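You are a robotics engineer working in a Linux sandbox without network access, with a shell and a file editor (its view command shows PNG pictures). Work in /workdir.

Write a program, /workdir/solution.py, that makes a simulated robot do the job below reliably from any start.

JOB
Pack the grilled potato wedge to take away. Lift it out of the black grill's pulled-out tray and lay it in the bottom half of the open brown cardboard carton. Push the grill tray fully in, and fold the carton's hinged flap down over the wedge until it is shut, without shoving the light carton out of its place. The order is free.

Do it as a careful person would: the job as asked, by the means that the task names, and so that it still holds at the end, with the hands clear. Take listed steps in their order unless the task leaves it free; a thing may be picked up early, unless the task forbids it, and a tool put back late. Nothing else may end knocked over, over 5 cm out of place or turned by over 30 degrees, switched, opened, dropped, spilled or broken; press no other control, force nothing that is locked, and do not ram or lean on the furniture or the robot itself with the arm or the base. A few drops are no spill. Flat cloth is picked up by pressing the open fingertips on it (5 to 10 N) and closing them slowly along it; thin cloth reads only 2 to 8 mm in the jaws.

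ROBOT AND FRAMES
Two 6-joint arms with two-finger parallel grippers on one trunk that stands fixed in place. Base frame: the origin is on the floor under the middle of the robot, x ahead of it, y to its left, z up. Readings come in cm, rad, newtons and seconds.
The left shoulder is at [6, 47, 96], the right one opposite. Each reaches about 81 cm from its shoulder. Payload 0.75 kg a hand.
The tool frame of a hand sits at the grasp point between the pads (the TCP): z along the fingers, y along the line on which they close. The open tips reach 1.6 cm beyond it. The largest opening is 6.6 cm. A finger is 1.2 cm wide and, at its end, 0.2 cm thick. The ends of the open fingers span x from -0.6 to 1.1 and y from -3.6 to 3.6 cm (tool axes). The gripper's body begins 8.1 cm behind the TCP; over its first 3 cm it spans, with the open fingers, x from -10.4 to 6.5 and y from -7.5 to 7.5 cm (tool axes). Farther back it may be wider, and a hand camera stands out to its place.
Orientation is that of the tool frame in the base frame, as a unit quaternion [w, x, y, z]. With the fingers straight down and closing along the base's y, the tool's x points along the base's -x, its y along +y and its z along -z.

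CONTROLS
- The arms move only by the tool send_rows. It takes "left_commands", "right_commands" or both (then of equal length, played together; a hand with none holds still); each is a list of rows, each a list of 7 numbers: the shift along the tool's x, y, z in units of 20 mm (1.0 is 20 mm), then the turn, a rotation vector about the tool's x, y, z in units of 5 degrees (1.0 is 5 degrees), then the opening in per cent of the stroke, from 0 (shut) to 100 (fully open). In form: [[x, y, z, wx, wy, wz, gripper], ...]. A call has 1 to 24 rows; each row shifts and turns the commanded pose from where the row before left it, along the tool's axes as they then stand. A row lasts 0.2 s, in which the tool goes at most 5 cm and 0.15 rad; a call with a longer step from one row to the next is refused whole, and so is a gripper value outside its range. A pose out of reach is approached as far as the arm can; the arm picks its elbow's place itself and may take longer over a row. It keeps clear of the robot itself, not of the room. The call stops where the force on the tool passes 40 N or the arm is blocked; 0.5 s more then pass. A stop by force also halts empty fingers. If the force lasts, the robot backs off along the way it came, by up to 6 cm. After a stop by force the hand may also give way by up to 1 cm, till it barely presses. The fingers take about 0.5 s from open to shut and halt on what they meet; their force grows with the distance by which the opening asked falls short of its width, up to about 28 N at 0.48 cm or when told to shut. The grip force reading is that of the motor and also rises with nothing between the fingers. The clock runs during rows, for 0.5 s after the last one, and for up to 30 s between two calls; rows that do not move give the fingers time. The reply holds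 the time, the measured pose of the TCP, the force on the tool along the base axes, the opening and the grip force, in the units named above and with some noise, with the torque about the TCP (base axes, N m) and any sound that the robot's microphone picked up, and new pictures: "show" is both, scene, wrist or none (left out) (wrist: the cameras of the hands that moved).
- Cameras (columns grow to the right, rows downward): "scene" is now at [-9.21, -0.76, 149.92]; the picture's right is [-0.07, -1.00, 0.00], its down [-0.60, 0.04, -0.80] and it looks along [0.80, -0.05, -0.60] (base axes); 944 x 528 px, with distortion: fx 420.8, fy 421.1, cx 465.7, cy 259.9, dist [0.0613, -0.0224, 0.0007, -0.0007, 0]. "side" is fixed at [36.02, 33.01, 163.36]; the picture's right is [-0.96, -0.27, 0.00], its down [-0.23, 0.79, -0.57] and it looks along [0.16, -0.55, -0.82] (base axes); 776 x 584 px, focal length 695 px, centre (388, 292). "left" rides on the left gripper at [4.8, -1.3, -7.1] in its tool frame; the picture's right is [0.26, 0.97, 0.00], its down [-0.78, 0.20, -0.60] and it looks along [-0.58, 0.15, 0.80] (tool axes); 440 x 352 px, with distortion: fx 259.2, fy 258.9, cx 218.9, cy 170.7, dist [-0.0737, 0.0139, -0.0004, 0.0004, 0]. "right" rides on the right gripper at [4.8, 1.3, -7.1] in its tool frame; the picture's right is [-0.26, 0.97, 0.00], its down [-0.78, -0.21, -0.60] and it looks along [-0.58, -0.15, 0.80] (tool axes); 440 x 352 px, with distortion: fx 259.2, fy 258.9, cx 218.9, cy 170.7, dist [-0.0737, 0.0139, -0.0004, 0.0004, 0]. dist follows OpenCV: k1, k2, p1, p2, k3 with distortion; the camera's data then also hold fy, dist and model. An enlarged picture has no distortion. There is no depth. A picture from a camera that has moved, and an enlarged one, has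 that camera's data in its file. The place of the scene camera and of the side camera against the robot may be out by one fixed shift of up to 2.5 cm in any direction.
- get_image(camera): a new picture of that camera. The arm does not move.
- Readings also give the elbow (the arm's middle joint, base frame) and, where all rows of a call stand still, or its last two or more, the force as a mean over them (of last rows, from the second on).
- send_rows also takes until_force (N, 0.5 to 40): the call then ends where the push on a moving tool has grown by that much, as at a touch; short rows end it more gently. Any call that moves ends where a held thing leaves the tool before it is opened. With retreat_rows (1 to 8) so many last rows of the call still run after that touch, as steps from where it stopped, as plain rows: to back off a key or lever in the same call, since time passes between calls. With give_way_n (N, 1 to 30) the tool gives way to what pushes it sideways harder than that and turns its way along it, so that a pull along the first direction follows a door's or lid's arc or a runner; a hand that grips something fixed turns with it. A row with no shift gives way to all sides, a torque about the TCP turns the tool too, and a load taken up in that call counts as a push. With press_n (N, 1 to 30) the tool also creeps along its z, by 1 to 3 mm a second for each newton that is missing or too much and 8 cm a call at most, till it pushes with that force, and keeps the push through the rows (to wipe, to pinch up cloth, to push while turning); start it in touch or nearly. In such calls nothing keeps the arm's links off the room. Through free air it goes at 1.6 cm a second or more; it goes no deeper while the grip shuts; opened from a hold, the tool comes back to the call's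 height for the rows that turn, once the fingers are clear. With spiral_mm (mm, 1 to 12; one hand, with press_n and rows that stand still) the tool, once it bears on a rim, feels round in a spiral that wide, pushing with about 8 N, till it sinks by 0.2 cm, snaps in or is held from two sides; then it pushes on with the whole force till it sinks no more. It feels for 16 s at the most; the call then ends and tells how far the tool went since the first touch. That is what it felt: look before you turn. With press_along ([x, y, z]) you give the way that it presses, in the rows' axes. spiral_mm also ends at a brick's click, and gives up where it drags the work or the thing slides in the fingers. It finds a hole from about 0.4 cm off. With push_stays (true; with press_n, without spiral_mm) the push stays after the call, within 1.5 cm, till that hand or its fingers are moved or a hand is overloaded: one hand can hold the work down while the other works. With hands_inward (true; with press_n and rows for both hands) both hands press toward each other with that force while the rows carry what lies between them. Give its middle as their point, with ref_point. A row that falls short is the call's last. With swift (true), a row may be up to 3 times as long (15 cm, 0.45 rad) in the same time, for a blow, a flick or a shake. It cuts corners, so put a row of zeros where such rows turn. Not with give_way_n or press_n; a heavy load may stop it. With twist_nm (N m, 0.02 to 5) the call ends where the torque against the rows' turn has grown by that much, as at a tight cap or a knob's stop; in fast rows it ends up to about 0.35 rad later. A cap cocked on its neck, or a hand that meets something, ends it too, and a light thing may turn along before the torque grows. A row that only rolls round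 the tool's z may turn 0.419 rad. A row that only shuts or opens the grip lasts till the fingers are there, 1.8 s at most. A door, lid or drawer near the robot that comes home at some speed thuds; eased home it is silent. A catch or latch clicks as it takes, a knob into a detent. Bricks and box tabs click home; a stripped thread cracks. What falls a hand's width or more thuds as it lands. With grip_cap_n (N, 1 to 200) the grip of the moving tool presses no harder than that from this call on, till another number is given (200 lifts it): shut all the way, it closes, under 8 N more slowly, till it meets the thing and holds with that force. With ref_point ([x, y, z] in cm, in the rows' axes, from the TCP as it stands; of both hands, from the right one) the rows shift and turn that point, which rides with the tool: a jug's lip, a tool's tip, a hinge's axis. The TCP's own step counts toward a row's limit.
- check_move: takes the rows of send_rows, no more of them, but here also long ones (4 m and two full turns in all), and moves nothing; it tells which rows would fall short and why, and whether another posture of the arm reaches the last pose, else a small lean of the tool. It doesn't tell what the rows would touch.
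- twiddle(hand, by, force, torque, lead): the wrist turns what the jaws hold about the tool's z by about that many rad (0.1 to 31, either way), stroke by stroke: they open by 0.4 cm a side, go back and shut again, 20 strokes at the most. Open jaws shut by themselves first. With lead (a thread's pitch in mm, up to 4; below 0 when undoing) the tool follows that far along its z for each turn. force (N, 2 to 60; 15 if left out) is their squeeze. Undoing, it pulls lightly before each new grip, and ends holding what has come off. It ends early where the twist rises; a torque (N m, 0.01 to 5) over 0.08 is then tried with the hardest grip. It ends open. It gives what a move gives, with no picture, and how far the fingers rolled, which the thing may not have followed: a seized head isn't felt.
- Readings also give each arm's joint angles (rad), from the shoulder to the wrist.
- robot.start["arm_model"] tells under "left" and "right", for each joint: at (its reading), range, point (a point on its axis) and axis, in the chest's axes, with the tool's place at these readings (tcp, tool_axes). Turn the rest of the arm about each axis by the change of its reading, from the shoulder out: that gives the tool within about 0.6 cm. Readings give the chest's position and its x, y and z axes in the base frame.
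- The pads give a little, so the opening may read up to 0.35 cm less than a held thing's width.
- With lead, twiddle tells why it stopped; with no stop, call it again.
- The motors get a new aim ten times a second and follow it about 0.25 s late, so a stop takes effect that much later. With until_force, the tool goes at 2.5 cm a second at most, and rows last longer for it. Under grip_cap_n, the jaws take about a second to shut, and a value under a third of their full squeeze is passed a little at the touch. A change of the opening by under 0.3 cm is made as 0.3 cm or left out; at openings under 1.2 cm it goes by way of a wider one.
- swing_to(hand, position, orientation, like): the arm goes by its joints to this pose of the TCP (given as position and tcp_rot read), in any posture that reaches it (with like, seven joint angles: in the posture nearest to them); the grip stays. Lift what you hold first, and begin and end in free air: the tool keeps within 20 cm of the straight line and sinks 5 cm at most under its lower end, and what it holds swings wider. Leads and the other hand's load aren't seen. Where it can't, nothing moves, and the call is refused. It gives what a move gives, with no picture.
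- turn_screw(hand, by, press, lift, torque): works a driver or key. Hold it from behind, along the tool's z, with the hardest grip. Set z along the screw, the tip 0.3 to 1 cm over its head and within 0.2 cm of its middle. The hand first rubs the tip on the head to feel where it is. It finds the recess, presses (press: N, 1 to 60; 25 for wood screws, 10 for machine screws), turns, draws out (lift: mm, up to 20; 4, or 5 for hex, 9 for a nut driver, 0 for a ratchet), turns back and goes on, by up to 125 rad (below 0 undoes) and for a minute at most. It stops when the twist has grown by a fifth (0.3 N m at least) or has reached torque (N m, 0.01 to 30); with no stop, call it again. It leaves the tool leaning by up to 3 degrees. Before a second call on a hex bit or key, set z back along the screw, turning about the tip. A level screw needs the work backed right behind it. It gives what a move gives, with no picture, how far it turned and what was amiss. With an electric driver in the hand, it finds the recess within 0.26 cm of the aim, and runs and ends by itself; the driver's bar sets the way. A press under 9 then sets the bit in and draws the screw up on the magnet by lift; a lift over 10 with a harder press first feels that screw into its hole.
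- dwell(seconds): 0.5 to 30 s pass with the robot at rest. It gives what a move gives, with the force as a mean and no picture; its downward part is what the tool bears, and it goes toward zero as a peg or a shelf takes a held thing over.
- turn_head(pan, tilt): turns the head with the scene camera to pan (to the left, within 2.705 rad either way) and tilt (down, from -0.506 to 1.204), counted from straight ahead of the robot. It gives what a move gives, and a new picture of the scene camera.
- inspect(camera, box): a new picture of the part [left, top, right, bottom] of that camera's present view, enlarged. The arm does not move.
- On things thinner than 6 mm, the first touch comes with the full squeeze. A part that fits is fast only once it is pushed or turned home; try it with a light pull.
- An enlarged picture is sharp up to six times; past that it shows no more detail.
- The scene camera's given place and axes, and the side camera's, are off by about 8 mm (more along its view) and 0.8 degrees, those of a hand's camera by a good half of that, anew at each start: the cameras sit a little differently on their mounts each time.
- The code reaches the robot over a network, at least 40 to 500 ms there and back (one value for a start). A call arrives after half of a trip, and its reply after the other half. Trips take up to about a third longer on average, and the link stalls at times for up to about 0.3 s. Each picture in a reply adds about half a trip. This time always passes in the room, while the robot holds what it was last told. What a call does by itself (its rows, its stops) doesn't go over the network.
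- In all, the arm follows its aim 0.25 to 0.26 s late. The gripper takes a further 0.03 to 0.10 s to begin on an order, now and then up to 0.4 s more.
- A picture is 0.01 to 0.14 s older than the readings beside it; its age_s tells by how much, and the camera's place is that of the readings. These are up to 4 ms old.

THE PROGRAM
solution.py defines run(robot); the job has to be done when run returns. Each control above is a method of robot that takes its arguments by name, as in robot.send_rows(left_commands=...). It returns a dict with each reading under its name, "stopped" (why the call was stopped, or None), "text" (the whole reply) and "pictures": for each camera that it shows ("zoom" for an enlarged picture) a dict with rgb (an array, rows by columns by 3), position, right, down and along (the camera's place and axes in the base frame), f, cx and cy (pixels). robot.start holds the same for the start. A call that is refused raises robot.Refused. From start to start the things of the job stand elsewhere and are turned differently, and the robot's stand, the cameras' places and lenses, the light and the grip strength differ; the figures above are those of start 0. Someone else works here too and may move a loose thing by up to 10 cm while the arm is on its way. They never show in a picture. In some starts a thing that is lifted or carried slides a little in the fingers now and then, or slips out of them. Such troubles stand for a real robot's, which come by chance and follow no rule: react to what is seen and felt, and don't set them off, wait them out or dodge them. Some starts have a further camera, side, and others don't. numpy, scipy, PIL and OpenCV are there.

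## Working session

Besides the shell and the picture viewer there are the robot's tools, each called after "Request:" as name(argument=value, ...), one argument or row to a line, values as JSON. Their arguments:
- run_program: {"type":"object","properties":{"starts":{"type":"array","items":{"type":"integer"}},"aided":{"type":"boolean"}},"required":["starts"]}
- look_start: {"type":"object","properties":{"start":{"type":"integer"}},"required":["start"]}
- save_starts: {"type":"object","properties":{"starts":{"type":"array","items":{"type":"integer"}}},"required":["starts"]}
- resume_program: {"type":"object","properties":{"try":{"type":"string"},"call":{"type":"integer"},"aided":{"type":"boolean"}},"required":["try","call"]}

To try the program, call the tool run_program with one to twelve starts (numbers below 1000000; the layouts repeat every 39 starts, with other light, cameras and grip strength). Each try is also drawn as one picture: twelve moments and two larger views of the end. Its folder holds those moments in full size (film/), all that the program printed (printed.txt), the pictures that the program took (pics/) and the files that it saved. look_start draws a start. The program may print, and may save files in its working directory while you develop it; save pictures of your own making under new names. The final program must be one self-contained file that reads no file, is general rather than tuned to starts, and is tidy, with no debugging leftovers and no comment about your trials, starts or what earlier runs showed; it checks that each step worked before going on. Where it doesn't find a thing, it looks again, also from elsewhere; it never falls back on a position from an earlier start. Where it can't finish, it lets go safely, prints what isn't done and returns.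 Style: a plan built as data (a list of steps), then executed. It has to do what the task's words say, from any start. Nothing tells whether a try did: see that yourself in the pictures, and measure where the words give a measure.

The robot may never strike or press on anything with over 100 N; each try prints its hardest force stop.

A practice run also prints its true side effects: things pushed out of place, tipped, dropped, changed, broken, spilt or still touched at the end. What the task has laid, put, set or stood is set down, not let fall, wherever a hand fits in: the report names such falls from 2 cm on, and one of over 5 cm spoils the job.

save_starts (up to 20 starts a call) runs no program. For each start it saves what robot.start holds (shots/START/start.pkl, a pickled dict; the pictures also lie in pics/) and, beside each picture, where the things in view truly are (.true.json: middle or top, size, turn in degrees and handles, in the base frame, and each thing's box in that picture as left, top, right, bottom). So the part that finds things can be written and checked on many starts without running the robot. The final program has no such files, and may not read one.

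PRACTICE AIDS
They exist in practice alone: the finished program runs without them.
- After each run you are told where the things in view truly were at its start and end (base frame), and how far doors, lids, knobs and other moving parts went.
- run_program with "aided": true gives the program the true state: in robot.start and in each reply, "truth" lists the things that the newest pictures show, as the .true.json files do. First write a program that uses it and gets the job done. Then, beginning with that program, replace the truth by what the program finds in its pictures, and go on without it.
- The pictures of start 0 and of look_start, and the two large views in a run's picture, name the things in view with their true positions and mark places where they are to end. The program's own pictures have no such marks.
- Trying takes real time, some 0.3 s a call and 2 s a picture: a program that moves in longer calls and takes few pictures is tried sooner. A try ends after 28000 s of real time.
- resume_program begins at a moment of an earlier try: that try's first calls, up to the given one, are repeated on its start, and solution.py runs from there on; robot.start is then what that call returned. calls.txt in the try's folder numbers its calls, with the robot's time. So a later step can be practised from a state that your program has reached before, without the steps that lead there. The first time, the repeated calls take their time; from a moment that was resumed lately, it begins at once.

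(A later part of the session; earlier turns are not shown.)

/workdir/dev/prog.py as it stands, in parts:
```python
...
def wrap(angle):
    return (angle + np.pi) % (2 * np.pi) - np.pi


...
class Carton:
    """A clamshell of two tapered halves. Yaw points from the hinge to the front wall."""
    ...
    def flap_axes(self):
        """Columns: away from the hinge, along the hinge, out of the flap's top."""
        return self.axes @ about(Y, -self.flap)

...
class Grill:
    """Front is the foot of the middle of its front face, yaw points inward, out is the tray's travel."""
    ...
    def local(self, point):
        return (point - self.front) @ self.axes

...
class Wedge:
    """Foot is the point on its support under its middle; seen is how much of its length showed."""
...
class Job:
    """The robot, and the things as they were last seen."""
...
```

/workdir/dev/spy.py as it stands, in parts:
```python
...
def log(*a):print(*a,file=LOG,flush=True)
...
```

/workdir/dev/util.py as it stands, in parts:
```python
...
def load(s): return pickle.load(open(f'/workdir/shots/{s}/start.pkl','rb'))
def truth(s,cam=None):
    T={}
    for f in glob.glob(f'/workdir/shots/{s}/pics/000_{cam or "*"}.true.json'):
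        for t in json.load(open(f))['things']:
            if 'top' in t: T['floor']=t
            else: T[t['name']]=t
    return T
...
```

Request:
run_program(
  starts=[3,5,13,10],
  aided=true,
)

```text
start 3: the program ran to its end; ended at 428 s after 293 calls; force stops 0; side effects: none; picture: runs/019_start3/film.png
truly, at the start (base frame, cm): potato wedge middle [35.9, -35.5, 82.7], turned 27.0 degrees; burger box top [31.7, 5.8, 80.2], turned 14.0 degrees; grill tray middle [35.2, -35.2, 82.2], slid to 17.0 (shut 0.0, open 19.0); burger box lid middle [29.1, 16.8, 89.0], turned to 110.2 degrees (shut 0.0, open 165.0); burger box middle [31.7, 5.8, 81.8], turned 14.0 degrees; party grill middle [56.5, -34.0, 84.6], turned -86.0 degrees; pail lid middle [60.8, 13.4, 95.9], turned -90.0 degrees; waffle iron lid middle [58.2, -3.5, 86.5], turned to -0.0 degrees (shut 0.0, open 84.0); olive tongs arm middle [59.7, 18.5, 88.8], turned to -0.0 degrees (shut 0.0, open 7.0); waffle iron middle [57.8, -3.5, 83.0], turned -90.0 degrees; olive tongs middle [61.6, 20.4, 90.7], turned -85.0 degrees; olives pail middle [61.0, 16.8, 87.5], turned -28.0 degrees
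truly, at the end (base frame, cm): potato wedge middle [33.2, -35.3, 82.6], turned 11.0 degrees; burger box top [31.7, 5.8, 80.2], turned 14.0 degrees; grill tray middle [35.9, -35.2, 82.2], slid to 16.35 (shut 0.0, open 19.0); burger box lid middle [29.1, 16.8, 89.0], turned to 110.2 degrees (shut 0.0, open 165.0); party grill middle [56.5, -34.0, 84.6], turned -86.0 degrees; mince toast middle [38.0, 77.0, 97.8], turned -20.0 degrees; glass plate middle [38.0, 77.0, 96.7], turned -90.0 degrees; waffle iron lid middle [58.2, -3.5, 86.5], turned to -0.0 degrees (shut 0.0, open 84.0); waffle iron middle [57.8, -3.5, 83.0], turned -90.0 degrees; baking tray middle [48.5, 77.5, 96.2], turned 0.0 degrees; burger box middle [31.7, 5.8, 81.8], turned 14.0 degrees; roast peppers jar middle [57.2, 74.0, 136.6], turned -20.0 degrees; olive tongs middle [61.6, 20.4, 90.7], turned -85.0 degrees; tongs middle [57.2, 77.9, 97.5], turned -20.0 degrees; olive tongs arm middle [59.7, 18.5, 88.8], turned to -0.0 degrees (shut 0.0, open 7.0)
truly, parts that move: grill tray slides from 0 (shut) to 190 (open) mm: 170 at the start, 163.5 to 170 on the way, 163.5 at the end; burger box lid turns from 0 (shut) to 165 (open) degrees: 110.2 at the start, 110.2 to 110.2 on the way, 110.2 at the end; waffle iron lid turns from 0 (shut) to 84 (open) degrees: -0 at the start, -0 to -0 on the way, -0 at the end; olive tongs arm turns from 0 (shut) to 7 (open) degrees: -0 at the start, -0 to -0 on the way, -0 at the end
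rest 4 pinch 1.37 4.4 LOST after 15.5 w 0.05
circ 4 pinch 1.39 3.7 held 1.39
jerk 10 pinch 1.32 8.6 LOST after 25.5 w 0.0
rest 4 pinch 1.56 2.9 held 1.56
jerk 16 pinch 1.49 13.9 held 1.42
jerk 200 pinch 1.39 28.3 LOST after 0 w 0.0
jerk 200 pinch 1.42 29.0 LOST after 0 w 0.0

start 5: the program ran to its end; ended at 390 s after 307 calls; force stops 0; side effects: none; picture: runs/019_start5/film.png
truly, at the start (base frame, cm): potato wedge middle [43.3, -39.1, 82.7], turned 0.0 degrees; burger box top [33.9, -6.5, 80.2], turned 24.0 degrees; grill tray middle [40.2, -35.2, 82.2], slid to 17.0 (shut 0.0, open 19.0); burger box lid middle [29.3, 3.8, 89.0], turned to 110.2 degrees (shut 0.0, open 165.0); mince toast middle [43.0, 77.0, 97.8], turned -20.0 degrees; glass plate middle [43.0, 77.0, 96.7], turned -90.0 degrees; baking tray middle [53.5, 77.5, 96.2], turned 0.0 degrees; party grill middle [61.5, -34.0, 84.6], turned -86.0 degrees; tongs middle [62.1, 77.9, 97.5], turned -20.0 degrees; white cheese piece middle [38.0, 20.0, 81.5], turned -90.0 degrees; food box middle [62.8, 78.5, 98.9], turned 0.0 degrees; burger box middle [33.9, -6.5, 81.8], turned 24.0 degrees; olive tongs middle [66.6, 20.4, 90.7], turned -85.0 degrees; tongs arm middle [64.1, 79.6, 97.4], turned to -0.0 degrees (shut 0.0, open 15.0)
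truly, at the end (base frame, cm): potato wedge middle [40.0, -37.0, 82.7], turned 11.0 degrees; burger box top [33.9, -6.5, 80.2], turned 24.0 degrees; grill tray middle [41.4, -35.1, 82.2], slid to 15.81 (shut 0.0, open 19.0); burger box lid middle [29.3, 3.8, 89.0], turned to 110.2 degrees (shut 0.0, open 165.0); party grill middle [61.5, -34.0, 84.6], turned -86.0 degrees; burger box middle [33.9, -6.5, 81.8], turned 24.0 degrees; grill cord middle [55.2, -38.6, 58.5]; grill plug middle [31.6, -15.5, 59.3], turned -143.0 degrees; waffle iron lid middle [63.2, -3.5, 86.5], turned to -0.0 degrees (shut 0.0, open 84.0); white cheese piece middle [38.0, 20.0, 81.5], turned -90.0 degrees; waffle iron middle [62.8, -3.5, 83.0], turned -90.0 degrees; baking tray middle [53.5, 77.5, 96.2], turned 0.0 degrees
truly, parts that move: grill tray slides from 0 (shut) to 190 (open) mm: 170 at the start, 158.1 to 170 on the way, 158.1 at the end; burger box lid turns from 0 (shut) to 165 (open) degrees: 110.2 at the start, 110.2 to 110.2 on the way, 110.2 at the end; tongs arm turns from 0 (shut) to 15 (open) degrees: -0 at the start, -0 to -0 on the way, -0 at the end; waffle iron lid turns from 0 (shut) to 84 (open) degrees: -0 at the start, -0 to -0 on the way, -0 at the end
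rest 4 pinch 1.43 3.9 held 1.43
circ 4 pinch 1.43 3.7 LOST after 25.5 w 0.0
jerk 10 pinch 1.39 8.5 held 1.14
rest 4 pinch 1.43 4.3 held 1.43
jerk 16 pinch 1.36 16.4 held 1.32
jerk 200 pinch 1.3 33.6 LOST after 0 w 0.0
jerk 200 pinch 1.28 33.2 LOST after 0 w 0.0

start 13: the program ran to its end; ended at 394 s after 252 calls; force stops 0; side effects: none; picture: runs/019_start13/film.png
truly, at the start (base frame, cm): potato wedge middle [34.5, -42.0, 82.7], turned 54.0 degrees; burger box top [31.9, -10.7, 80.2], turned -41.0 degrees; grill tray middle [35.2, -40.2, 82.2], slid to 17.0 (shut 0.0, open 19.0); burger box lid middle [39.2, -2.1, 89.0], turned to 110.2 degrees (shut 0.0, open 165.0); mince toast middle [38.0, 72.0, 97.8], turned -20.0 degrees; glass plate middle [38.0, 72.0, 96.7], turned -90.0 degrees; baking tray middle [48.5, 72.5, 96.2], turned 0.0 degrees; party grill middle [56.5, -39.0, 84.6], turned -86.0 degrees; tongs middle [57.2, 72.9, 97.5], turned -20.0 degrees; food box middle [57.8, 73.5, 98.9], turned 0.0 degrees; tongs arm middle [59.2, 74.5, 97.4], turned to -0.0 degrees (shut 0.0, open 15.0); burger box middle [31.9, -10.7, 81.8], turned -41.0 degrees; olive tongs middle [61.6, 15.4, 90.7], turned -85.0 degrees; white cheese piece middle [33.0, 15.0, 81.5], turned -90.0 degrees; pail handle middle [27.4, 71.5, 75.2], turned to -0.0 degrees (shut 0.0, open 234.0); olive tongs arm middle [59.7, 13.5, 88.8], turned to -0.0 degrees (shut 0.0, open 7.0)
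truly, at the end (base frame, cm): potato wedge middle [36.3, -40.2, 82.7], turned 59.0 degrees; burger box top [31.9, -10.7, 80.2], turned -41.0 degrees; grill tray middle [37.8, -40.1, 82.2], slid to 14.48 (shut 0.0, open 19.0); burger box lid middle [39.2, -2.1, 89.0], turned to 110.2 degrees (shut 0.0, open 165.0); party grill middle [56.5, -39.0, 84.6], turned -86.0 degrees; burger box middle [31.9, -10.7, 81.8], turned -41.0 degrees; baking tray middle [48.5, 72.5, 96.2], turned 0.0 degrees; roast peppers jar middle [57.2, 69.0, 136.6], turned -20.0 degrees; waffle iron lid middle [58.2, -8.5, 86.5], turned to -0.0 degrees (shut 0.0, open 84.0); tongs middle [57.2, 72.9, 97.5], turned -20.0 degrees; waffle iron middle [57.8, -8.5, 83.0], turned -90.0 degrees; food box middle [57.8, 73.5, 98.9], turned 0.0 degrees; tongs arm middle [59.2, 74.5, 97.4], turned to -0.0 degrees (shut 0.0, open 15.0); white cheese piece middle [33.0, 15.0, 81.5], turned -90.0 degrees
truly, parts that move: grill tray slides from 0 (shut) to 190 (open) mm: 170 at the start, 144.8 to 170 on the way, 144.8 at the end; burger box lid turns from 0 (shut) to 165 (open) degrees: 110.2 at the start, 110.2 to 110.2 on the way, 110.2 at the end; tongs arm turns from 0 (shut) to 15 (open) degrees: -0 at the start, -0 to -0 on the way, -0 at the end; pail handle turns from 0 (shut) to 234 (open) degrees: -0 at the start, -0 to -0 on the way, -0 at the end; olive tongs arm turns from 0 (shut) to 7 (open) degrees: -0 at the start, -0 to -0 on the way, -0 at the end; grill switch turns from -26 (shut) to 26 (open) degrees: -26 at the start, -26 to -26 on the way, -26 at the end; waffle iron lid turns from 0 (shut) to 84 (open) degrees: -0 at the start, -0 to -0 on the way, -0 at the end
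rest 4 pinch 1.41 4.4 held 1.38
circ 4 pinch 1.39 3.3 held 1.39
jerk 10 pinch 1.39 8.7 LOST after 17.5 w 0.0
rest 4 pinch 1.38 6.0 held 1.36
jerk 16 pinch 1.34 14.3 LOST after 0 w 0.0
jerk 200 pinch 1.26 32.9 LOST after 0 w 0.0
jerk 200 pinch 1.28 32.6 LOST after 0 w 0.0

start 10: the program ran to its end; ended at 396 s after 335 calls; force stops 0; side effects: none; picture: runs/019_start10/film.png
truly, at the start (base frame, cm): potato wedge middle [37.8, -24.9, 82.7], turned 143.0 degrees; burger box top [28.1, -9.0, 80.2], turned 16.0 degrees; grill tray middle [35.2, -35.2, 82.2], slid to 17.0 (shut 0.0, open 19.0); burger box lid middle [25.0, 1.8, 89.0], turned to 110.2 degrees (shut 0.0, open 165.0); mince toast middle [38.0, 77.0, 97.8], turned -20.0 degrees; glass plate middle [38.0, 77.0, 96.7], turned -90.0 degrees; baking tray middle [48.5, 77.5, 96.2], turned 0.0 degrees; tongs middle [57.1, 77.9, 97.5], turned -20.0 degrees; white cheese piece middle [33.0, 20.0, 81.5], turned -90.0 degrees; olive tongs middle [61.6, 20.4, 90.7], turned -85.0 degrees; food box middle [57.8, 78.5, 98.9], turned 0.0 degrees; olive tongs arm middle [59.7, 18.5, 88.8], turned to -0.0 degrees (shut 0.0, open 7.0); tongs arm middle [59.1, 79.6, 97.4], turned to -0.0 degrees (shut 0.0, open 15.0); pail lid middle [60.8, 13.4, 95.9], turned -90.0 degrees; olives pail middle [61.0, 16.8, 87.5], turned -28.0 degrees; pail handle middle [27.4, 76.5, 75.2], turned to -0.0 degrees (shut 0.0, open 234.0)
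truly, at the end (base frame, cm): potato wedge middle [34.7, -33.9, 82.7], turned 152.0 degrees; burger box top [28.1, -9.0, 80.2], turned 16.0 degrees; grill tray middle [36.7, -35.1, 82.2], slid to 15.58 (shut 0.0, open 19.0); burger box lid middle [25.0, 1.8, 89.0], turned to 110.2 degrees (shut 0.0, open 165.0); party grill middle [56.5, -34.0, 84.6], turned -86.0 degrees; burger box middle [28.1, -9.0, 81.8], turned 16.0 degrees; mince toast middle [38.0, 77.0, 97.8], turned -20.0 degrees; glass plate middle [38.0, 77.0, 96.7], turned -90.0 degrees; waffle iron lid middle [58.2, -3.5, 86.5], turned to -0.0 degrees (shut 0.0, open 84.0); waffle iron middle [57.8, -3.5, 83.0], turned -90.0 degrees; baking tray middle [48.5, 77.5, 96.2], turned 0.0 degrees; white cheese piece middle [33.0, 20.0, 81.5], turned -90.0 degrees; olive tongs middle [61.6, 20.4, 90.7], turned -85.0 degrees; tongs middle [57.1, 77.9, 97.5], turned -20.0 degrees; olive tongs arm middle [59.7, 18.5, 88.8], turned to -0.0 degrees (shut 0.0, open 7.0); pail lid middle [60.8, 13.4, 95.9], turned -90.0 degrees
truly, parts that move: grill tray slides from 0 (shut) to 190 (open) mm: 170 at the start, 155.7 to 170 on the way, 155.8 at the end; burger box lid turns from 0 (shut) to 165 (open) degrees: 110.2 at the start, 110.2 to 110.2 on the way, 110.2 at the end; olive tongs arm turns from 0 (shut) to 7 (open) degrees: -0 at the start, -0 to -0 on the way, -0 at the end; tongs arm turns from 0 (shut) to 15 (open) degrees: -0 at the start, -0 to -0 on the way, -0 at the end; pail handle turns from 0 (shut) to 234 (open) degrees: -0 at the start, -0 to -0 on the way, -0 at the end; waffle iron lid turns from 0 (shut) to 84 (open) degrees: -0 at the start, -0 to -0 on the way, -0 at the end
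rest 4 pinch 1.4 4.3 held 1.39
circ 4 pinch 1.38 4.5 held 1.26
jerk 10 pinch 1.4 9.9 held 1.23
rest 4 pinch 1.4 3.9 LOST after 0 w 0.0
jerk 16 pinch 1.36 14.8 LOST after 6.5 w 0.0
jerk 200 pinch 1.34 20.3 LOST after 0 w 0.0
jerk 200 pinch 1.36 20.2 held 1.35
```

```bash
cd /workdir; cat dev/t_vis.py dev/util.py dev/x1.py dev/build.py; ls shots; ls shots/3 shots/3/pics; python3 - <<'E'
import re,glob,collections
R=collections.defaultdict(list)
for f in sorted(glob.glob('runs/01[2-5]_*/log.txt')):
    z0=None;lifted=False;lost=False
    for l in open(f):
        c=re.search(r'wedge.centre=\[(.*?)\]',l)
        if c and float(c.group(1).split(',')[2])>83.7:lifted=True
        if 'left the tool' in l:lost=True
        if l.startswith('RES'):
            R[f[5:8],tuple(l.split()[1:-1])].append('-' if not lifted else 'l' if lost else 'H');lifted=lost=False
for k in sorted(R):print(k,''.join(R[k]))
E
```

```text
import sys,pickle,time;sys.path.insert(0,'/workdir/dev')
exec(open('/workdir/src/a_base.py').read()+open('/workdir/src/b_vision.py').read())
np.set_printoptions(precision=2,suppress=True,linewidth=190)
for s in range(10):
    L=pickle.load(open(f'/workdir/runs/006_start{s}/log.pkl','rb'));D={t:r for t,r in L}
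    T={('floor' if 'top' in t else t['name']):t for t in D['head']['truth']}
    full=Picture(D['head']['pictures']['scene']);pic=Picture(D['carton']['pictures']['zoom']);gp=Picture(D['grill']['pictures']['zoom'])
    t0=time.time()
    px=tan_patches(full,full.tan>TAN);base=full.cast(px[0].mean(0),85)-5*Z
    fit=search_carton(pic,base,np.radians([70,110,150]),3);c=fit.carton;t1=time.time()
    off=c.base-np.array(T['floor']['top'])+.2*Z
    g0,q0=locate_grill(full,c.base[2]);g,q=locate_grill(gp,c.base[2],g0);t2=time.time()
    gt=np.array(T['grill tray']['centre'])+[21.3-12.4,1.2-0.87,-2.2]
    out,qq=tray_travel(gp,g)
    print(s,[len(p) for p in px[:4]],'off',off,np.degrees(wrap(c.yaw-np.radians(T['floor']['yaw']-90))).round(1),np.degrees(c.flap).round(1),round(fit.matched,2),round(fit.overlap,2),'| grill',g0.front-off-gt,g.front-off-gt,np.degrees(g.yaw).round(1),round(q0,2),round(q,2),'tray',round(out,1),round(qq,2),'t',round(t1-t0,1),round(t2-t1,1))
    for p in tan_patches(gp,(gp.tan>0.2)&~gp.cover(c.hulls())):
        w=measure_wedge(gp,p,c.base[2]+2)
        if w:print('     wedge',w.foot-off-T['potato wedge']['centre'],(np.degrees(wrap(2*(w.yaw-np.radians(T['potato wedge']['yaw']))))/2).round(1),w.seen.round(1),len(p),*[np.median(a[p[:,1],p[:,0]]).round(2) for a in(gp.tan,gp.yellow,gp.light)])
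import json,pickle,glob,os
import numpy as np, cv2
from PIL import Image
from scipy.spatial.transform import Rotation as Rot
def load(s): return pickle.load(open(f'/workdir/shots/{s}/start.pkl','rb'))
def truth(s,cam=None):
    T={}
    for f in glob.glob(f'/workdir/shots/{s}/pics/000_{cam or "*"}.true.json'):
        for t in json.load(open(f))['things']:
            if 'top' in t: T['floor']=t
            else: T[t['name']]=t
    return T
def loadpic(path):
    p=json.load(open(path.replace('.png','.json')))
    p={k:(np.array(v) if isinstance(v,list) else v) for k,v in p.items()}
    p['rgb']=np.array(Image.open(path).convert('RGB'))
    return p
def proj(p,P):
    P=np.atleast_2d(np.array(P,float))
    R=np.array([p['right'],p['down'],p['along']])
    c=(P-p['position'])@R.T
    x,y=c[:,0]/c[:,2],c[:,1]/c[:,2]
    if 'dist' in p:
        k1,k2,p1,p2,k3=p['dist']; r2=x*x+y*y; g=1+k1*r2+k2*r2*r2+k3*r2**3
        x,y=x*g+2*p1*x*y+p2*(r2+2*x*x),y*g+p1*(r2+2*y*y)+2*p2*x*y
    return np.c_[p['cx']+p['f']*x,p['cy']+p.get('fy',p['f'])*y]
import sys;sys.path.insert(0,'/workdir/dev')
from spy import *
def run(robot):
    job=prog.Job(Spy(robot))
    try:
        for f in(prog.clear_view,prog.survey,prog.pick_up_wedge,prog.lay_wedge,prog.push_tray):
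            log('==',f.__name__);f(job)
        job.park(job.arms[0]);job.find_grill();job.update_carton();job.look(job.carton.base,12)
        log(job.arms[0].offset,job.arms[0].twist)
        pickle.dump((job.carton,job.grill,job.table,[(a.offset,a.twist,a.mount,a.aligned) for a in job.arms]),open('state.pkl','wb'))
    except Exception:log(traceback.format_exc());print('failed',traceback.format_exc()[-300:])
import sys
parts=['a_base.py','b_vision.py','c_arm.py','d_plan.py','e_job.py']
src=''.join(open('/workdir/src/'+f).read() for f in parts)
import os
if os.path.exists('/workdir/src/f_run.py'):src+=open('/workdir/src/f_run.py').read()
open('/workdir/dev/prog.py','w').write(src)
if len(sys.argv)>1 and sys.argv[1]=='final':open('/workdir/solution.py','w').write(src)
elif len(sys.argv)>1:open('/workdir/solution.py','w').write(open('/workdir/dev/'+sys.argv[1]).read())
0
1
10
11
12
13
14
15
16
17
18
19
2
3
4
5
6
7
8
9
shots/3:
pics
start.pkl

shots/3/pics:
000_left.json
000_left.png
000_left.true.json
000_right.json
000_right.png
000_right.true.json
000_scene.json
000_scene.png
000_scene.true.json
000_side.json
000_side.png
000_side.true.json
('012', ('big', '2', '-0.01/1.46', '1.28/1.46', '1.21/1.46')) H
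('012', ('big', '2', '-0.03/1.43', '1.06/1.43', '1.15/1.43')) H
('012', ('big', '2', '0.00/1.46', '1.25/1.46', 'LOST')) l
('012', ('big', '3.2', '-0.03/1.43', '1.09/1.45', '1.10/1.43')) H
('012', ('big', '3.2', '0.00/1.39', '1.35/1.39', 'LOST')) l
('012', ('big', '3.2', '0.02/1.44', '1.32/1.42', 'LOST')) l
('012', ('big', '5', '-0.03/1.43', '1.05/1.43', '1.34/1.25')) H
('012', ('big', '5', '0.03/1.63', '1.41/1.54', '1.48/1.51')) H
('012', ('big', '5', '0.06/1.42', '1.29/1.42', 'LOST')) l
('012', ('move', '2', '-0.03/1.43', '1.06/1.43', 'LOST')) l
('012', ('move', '2', '0.01/1.43', '1.11/1.45', '1.11/1.43')) H
('012', ('move', '2', '0.01/1.47', '1.30/1.46', 'LOST')) l
('012', ('move', '2', '0.02/1.44', '1.34/1.42', '1.31/1.42')) H
('012', ('move', '2', '0.03/1.44', '1.28/1.42', 'LOST')) l
('012', ('move', '2', '0.03/1.44', '1.30/1.44', '1.27/1.42')) H
('012', ('move', '3.2', '-0.01/1.45', '1.05/1.45', '1.16/1.45')) H
('012', ('move', '3.2', '-0.04/1.47', '1.09/1.47', '1.14/1.47')) H
('012', ('move', '3.2', '0.01/1.44', '1.35/1.42', '1.26/1.42')) H
('012', ('move', '3.2', '0.01/1.44', '1.36/1.42', 'LOST')) l
('012', ('move', '3.2', '0.03/1.42', '1.34/1.42', 'LOST')) l
('012', ('move', '3.2', '0.04/1.44', '1.29/1.44', '1.32/1.44')) H
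('012', ('move', '5', '-0.01/1.43', '1.14/1.43', '1.35/1.32')) H
('012', ('move', '5', '0.00/1.43', '1.13/1.43', '1.10/1.43', 'LOST')) l
('012', ('move', '5', '0.01/1.44', '1.22/1.44', 'LOST')) l
('012', ('move', '5', '0.02/1.42', '1.28/1.41', 'LOST')) l
('012', ('move', '5', '0.03/1.42', '1.30/1.41', '1.26/1.41')) H
('012', ('move', '5', '0.04/1.39', '1.28/1.39', '1.28/1.39')) H
('012', ('still', '2', '0.01/1.45', '1.14/1.45', '1.14/1.45')) H
('012', ('still', '2', '0.02/1.46', 'LOST')) -
('012', ('still', '2', '0.03/1.44', '1.36/1.42', '1.28/1.42')) H
('012', ('still', '3.2', '-0.01/1.45', '2.55/1.47', 'LOST')) -
('012', ('still', '3.2', '0.03/1.44', '1.24/1.44', '1.28/1.44')) H
('012', ('still', '3.2', '0.05/1.46', '1.29/1.42', '1.25/1.42')) H
('012', ('still', '5', '-0.01/1.41', '1.07/1.41', '1.09/1.41')) H
('012', ('still', '5', '0.00/1.39', '1.31/1.39', '1.32/1.39')) H
('012', ('still', '5', '0.04/1.42', 'LOST')) -
('013', ('0.05', '3', '0', '0', '0')) ---------
('013', ('0.05', '3', '0.2', '0', '0')) ---Hl-ll
('013', ('0.14', '1', '0', '0', '0')) -----ll--
('013', ('0.14', '3', '0', '0', '0')) -l-HH-lHH
('013', ('0.14', '3', '0', '0.9', '0')) ---llHHll
('013', ('0.14', '3', '0.2', '0', '0')) l--HHlHHH
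('013', ('0.22', '3', '0.2', '0', '0')) HlHlHlHl
('014', ('0.0', '4', '0', '0', '0.2')) ------
('014', ('0.1', '4', '0', '0', '0.05')) ---H--
('014', ('0.1', '4', '0', '0', '0.2')) ---lHH
('014', ('0.15', '4', '0.3', '0', '0.1')) HHl
('014', ('0.2', '4', '0', '0', '0.05')) lHHHlH
('014', ('0.2', '4', '0', '0', '0.15')) HlHHl-
('015', ('0.19', '4', '0', '0', '0.05')) Hl
('015', ('0.19', '6', '0', '0', '0.05')) lH
```

```bash
cd /workdir; cat > dev/world.py <<'E'
"""offline jobs built from the truth of saved starts"""
import sys;sys.path.insert(0,'/workdir/dev')
from util import *
import prog
from prog import *
np.set_printoptions(precision=2,suppress=True,linewidth=200)
class Fake:
    def __init__(s,start):s.start=start
def world(s):
    T=truth(s);job=Job(Fake(load(s)));job.table=80.0
    job.carton=Carton(np.array(T['floor']['top'])-0.2*Z,np.radians(T['floor']['yaw']-90),np.radians(110.2))
    g=np.array(T['party grill']['centre']);job.grill=Grill(np.r_[g[:2]+[-12.4,-0.33],80],np.radians(4),17.0)
    w=T.get('potato wedge')
    wedge=w and Wedge(np.r_[w['centre'][:2],82.0],np.radians(w['yaw']),6.8)
    return job,wedge
if __name__=='__main__':
    for s in range(20):
        job,w=world(s);c=job.carton
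        print(s,c.base[:2],round(np.degrees(wrap(c.yaw))),'flap mid',(c.hinge+c.flap_axes@[6.7,0,1.7])[:2],'grill',job.grill.front[:2],'wedge',w and (job.grill.local(w.foot)[:2],round(np.degrees(w.yaw))))
E
python3 dev/world.py; ls runs | head -40 | tr '\n' ' '
```

```text
002_start0 003_start5 004_start12 004_start13 004_start5 005_start5 006_start0 006_start1 006_start2 006_start3 006_start4 006_start5 006_start6 006_start7 006_start8 006_start9 007_start0 007_start5 008_start5 009_start13 009_start2 009_start3 009_start5 010_start2 010_start3 010_start5 011_start2 011_start3 011_start5 012_start13 012_start3 012_start5 012_start8 013_start13 013_start3 013_start5 014_start13 014_start5 015_start5 016_start13 Traceback (most recent call last):
  File "/workdir/dev/world.py", line 18, in <module>
    job,w=world(s);c=job.carton
          ~~~~~^^^
  File "/workdir/dev/world.py", line 12, in world
    g=np.array(T['party grill']['centre']);job.grill=Grill(np.r_[g[:2]+[-12.4,-0.33],80],np.radians(4),17.0)
               ~^^^^^^^^^^^^^^^
KeyError: 'party grill'
```

```bash
cd /workdir; sed -i "s/g=np.array(T\['party grill'\]\['centre'\]);job.grill=Grill(np.r_\[g\[:2\]+\[-12.4,-0.33\],80\]/g=np.array(T['party grill']['centre']) if 'party grill' in T else np.array(T['grill tray']['centre'])+[21.3,1.2,0];job.grill=Grill(np.r_[g[:2]+[-12.4,-0.87],80]/" dev/world.py; python3 dev/world.py
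```

```text
0 [49.1  3.9] -162 flap mid [59.11  7.15] grill [ 59.1  -34.87] wedge (array([-2.08, 11.84]), 135)
1 [44.3 -1.5] -3 flap mid [33.79 -0.95] grill [ 54.1  -34.87] wedge (array([-5.09,  3.13]), 112)
2 [41.5  3.3] -1 flap mid [30.97  3.48] grill [ 49.1  -34.87] wedge (array([-7.32, -1.42]), -65)
3 [31.7  5.8] -76 flap mid [29.15 16.02] grill [ 44.1  -34.87] wedge (array([-8.22, -0.06]), 27)
4 [36.3 -3.4] 32 flap mid [27.37 -8.98] grill [ 44.1  -39.87] wedge (array([-5.17, -0.77]), -26)
5 [33.9 -6.5] -66 flap mid [29.62  3.12] grill [ 49.1  -34.87] wedge (array([-6.08, -3.82]), 0)
6 [34.  -3.9] 91 flap mid [ 34.18 -14.43] grill [ 49.1  -34.87] wedge (array([-10.88,  -2.18]), -61)
7 [30.4 -6.2] -71 flap mid [26.97  3.76] grill [ 44.1  -34.87] wedge (array([-7.3 , 14.61]), -135)
8 [36.1 -2.8] -96 flap mid [37.2   7.67] grill [ 49.1  -34.87] wedge (array([-4.11,  7.17]), -23)
9 [35.4  6.9] 55 flap mid [29.36 -1.72] grill [ 44.1  -34.87] wedge (array([-0.21,  8.41]), 167)
10 [28.1 -9. ] -74 flap mid [25.2   1.12] grill [ 44.1  -34.87] wedge (array([-5.59, 10.39]), 143)
11 [40.1  4.3] 71 flap mid [36.67 -5.66] grill [ 49.1  -34.87] wedge (array([-10.74,  12.75]), -127)
12 [30.4  3.8] 173 flap mid [40.85  2.52] grill [ 44.1  -34.87] wedge (array([-3.79,  4.65]), 57)
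13 [ 31.9 -10.7] -131 flap mid [38.81 -2.75] grill [ 44.1  -39.87] wedge (array([-9.73, -1.46]), 54)
14 [36.8 -2.1] 152 flap mid [46.1  -7.04] grill [ 49.1  -34.87] wedge (array([-0.47, 13.34]), 15)
15 [43.5  4.6] -171 flap mid [53.9   6.25] grill [ 59.1  -34.87] wedge (array([-4.03,  3.96]), -165)
16 [36.5  6.9] -116 flap mid [41.12 16.36] grill [ 49.1  -34.87] wedge (array([-14.38,   2.28]), -111)
17 [47.9 -3.9] -94 flap mid [48.63  6.6 ] grill [ 54.1  -34.87] wedge (array([-12.12,   5.93]), 82)
18 [43.1 -4.2] -15 flap mid [32.93 -1.47] grill [ 59.1  -34.87] wedge (array([-15.74,   5.68]), -81)
19 [35.3 -5.4] 13 flap mid [25.04 -7.77] grill [ 49.1  -34.87] wedge (array([-7.17, 15.01]), -179)
```

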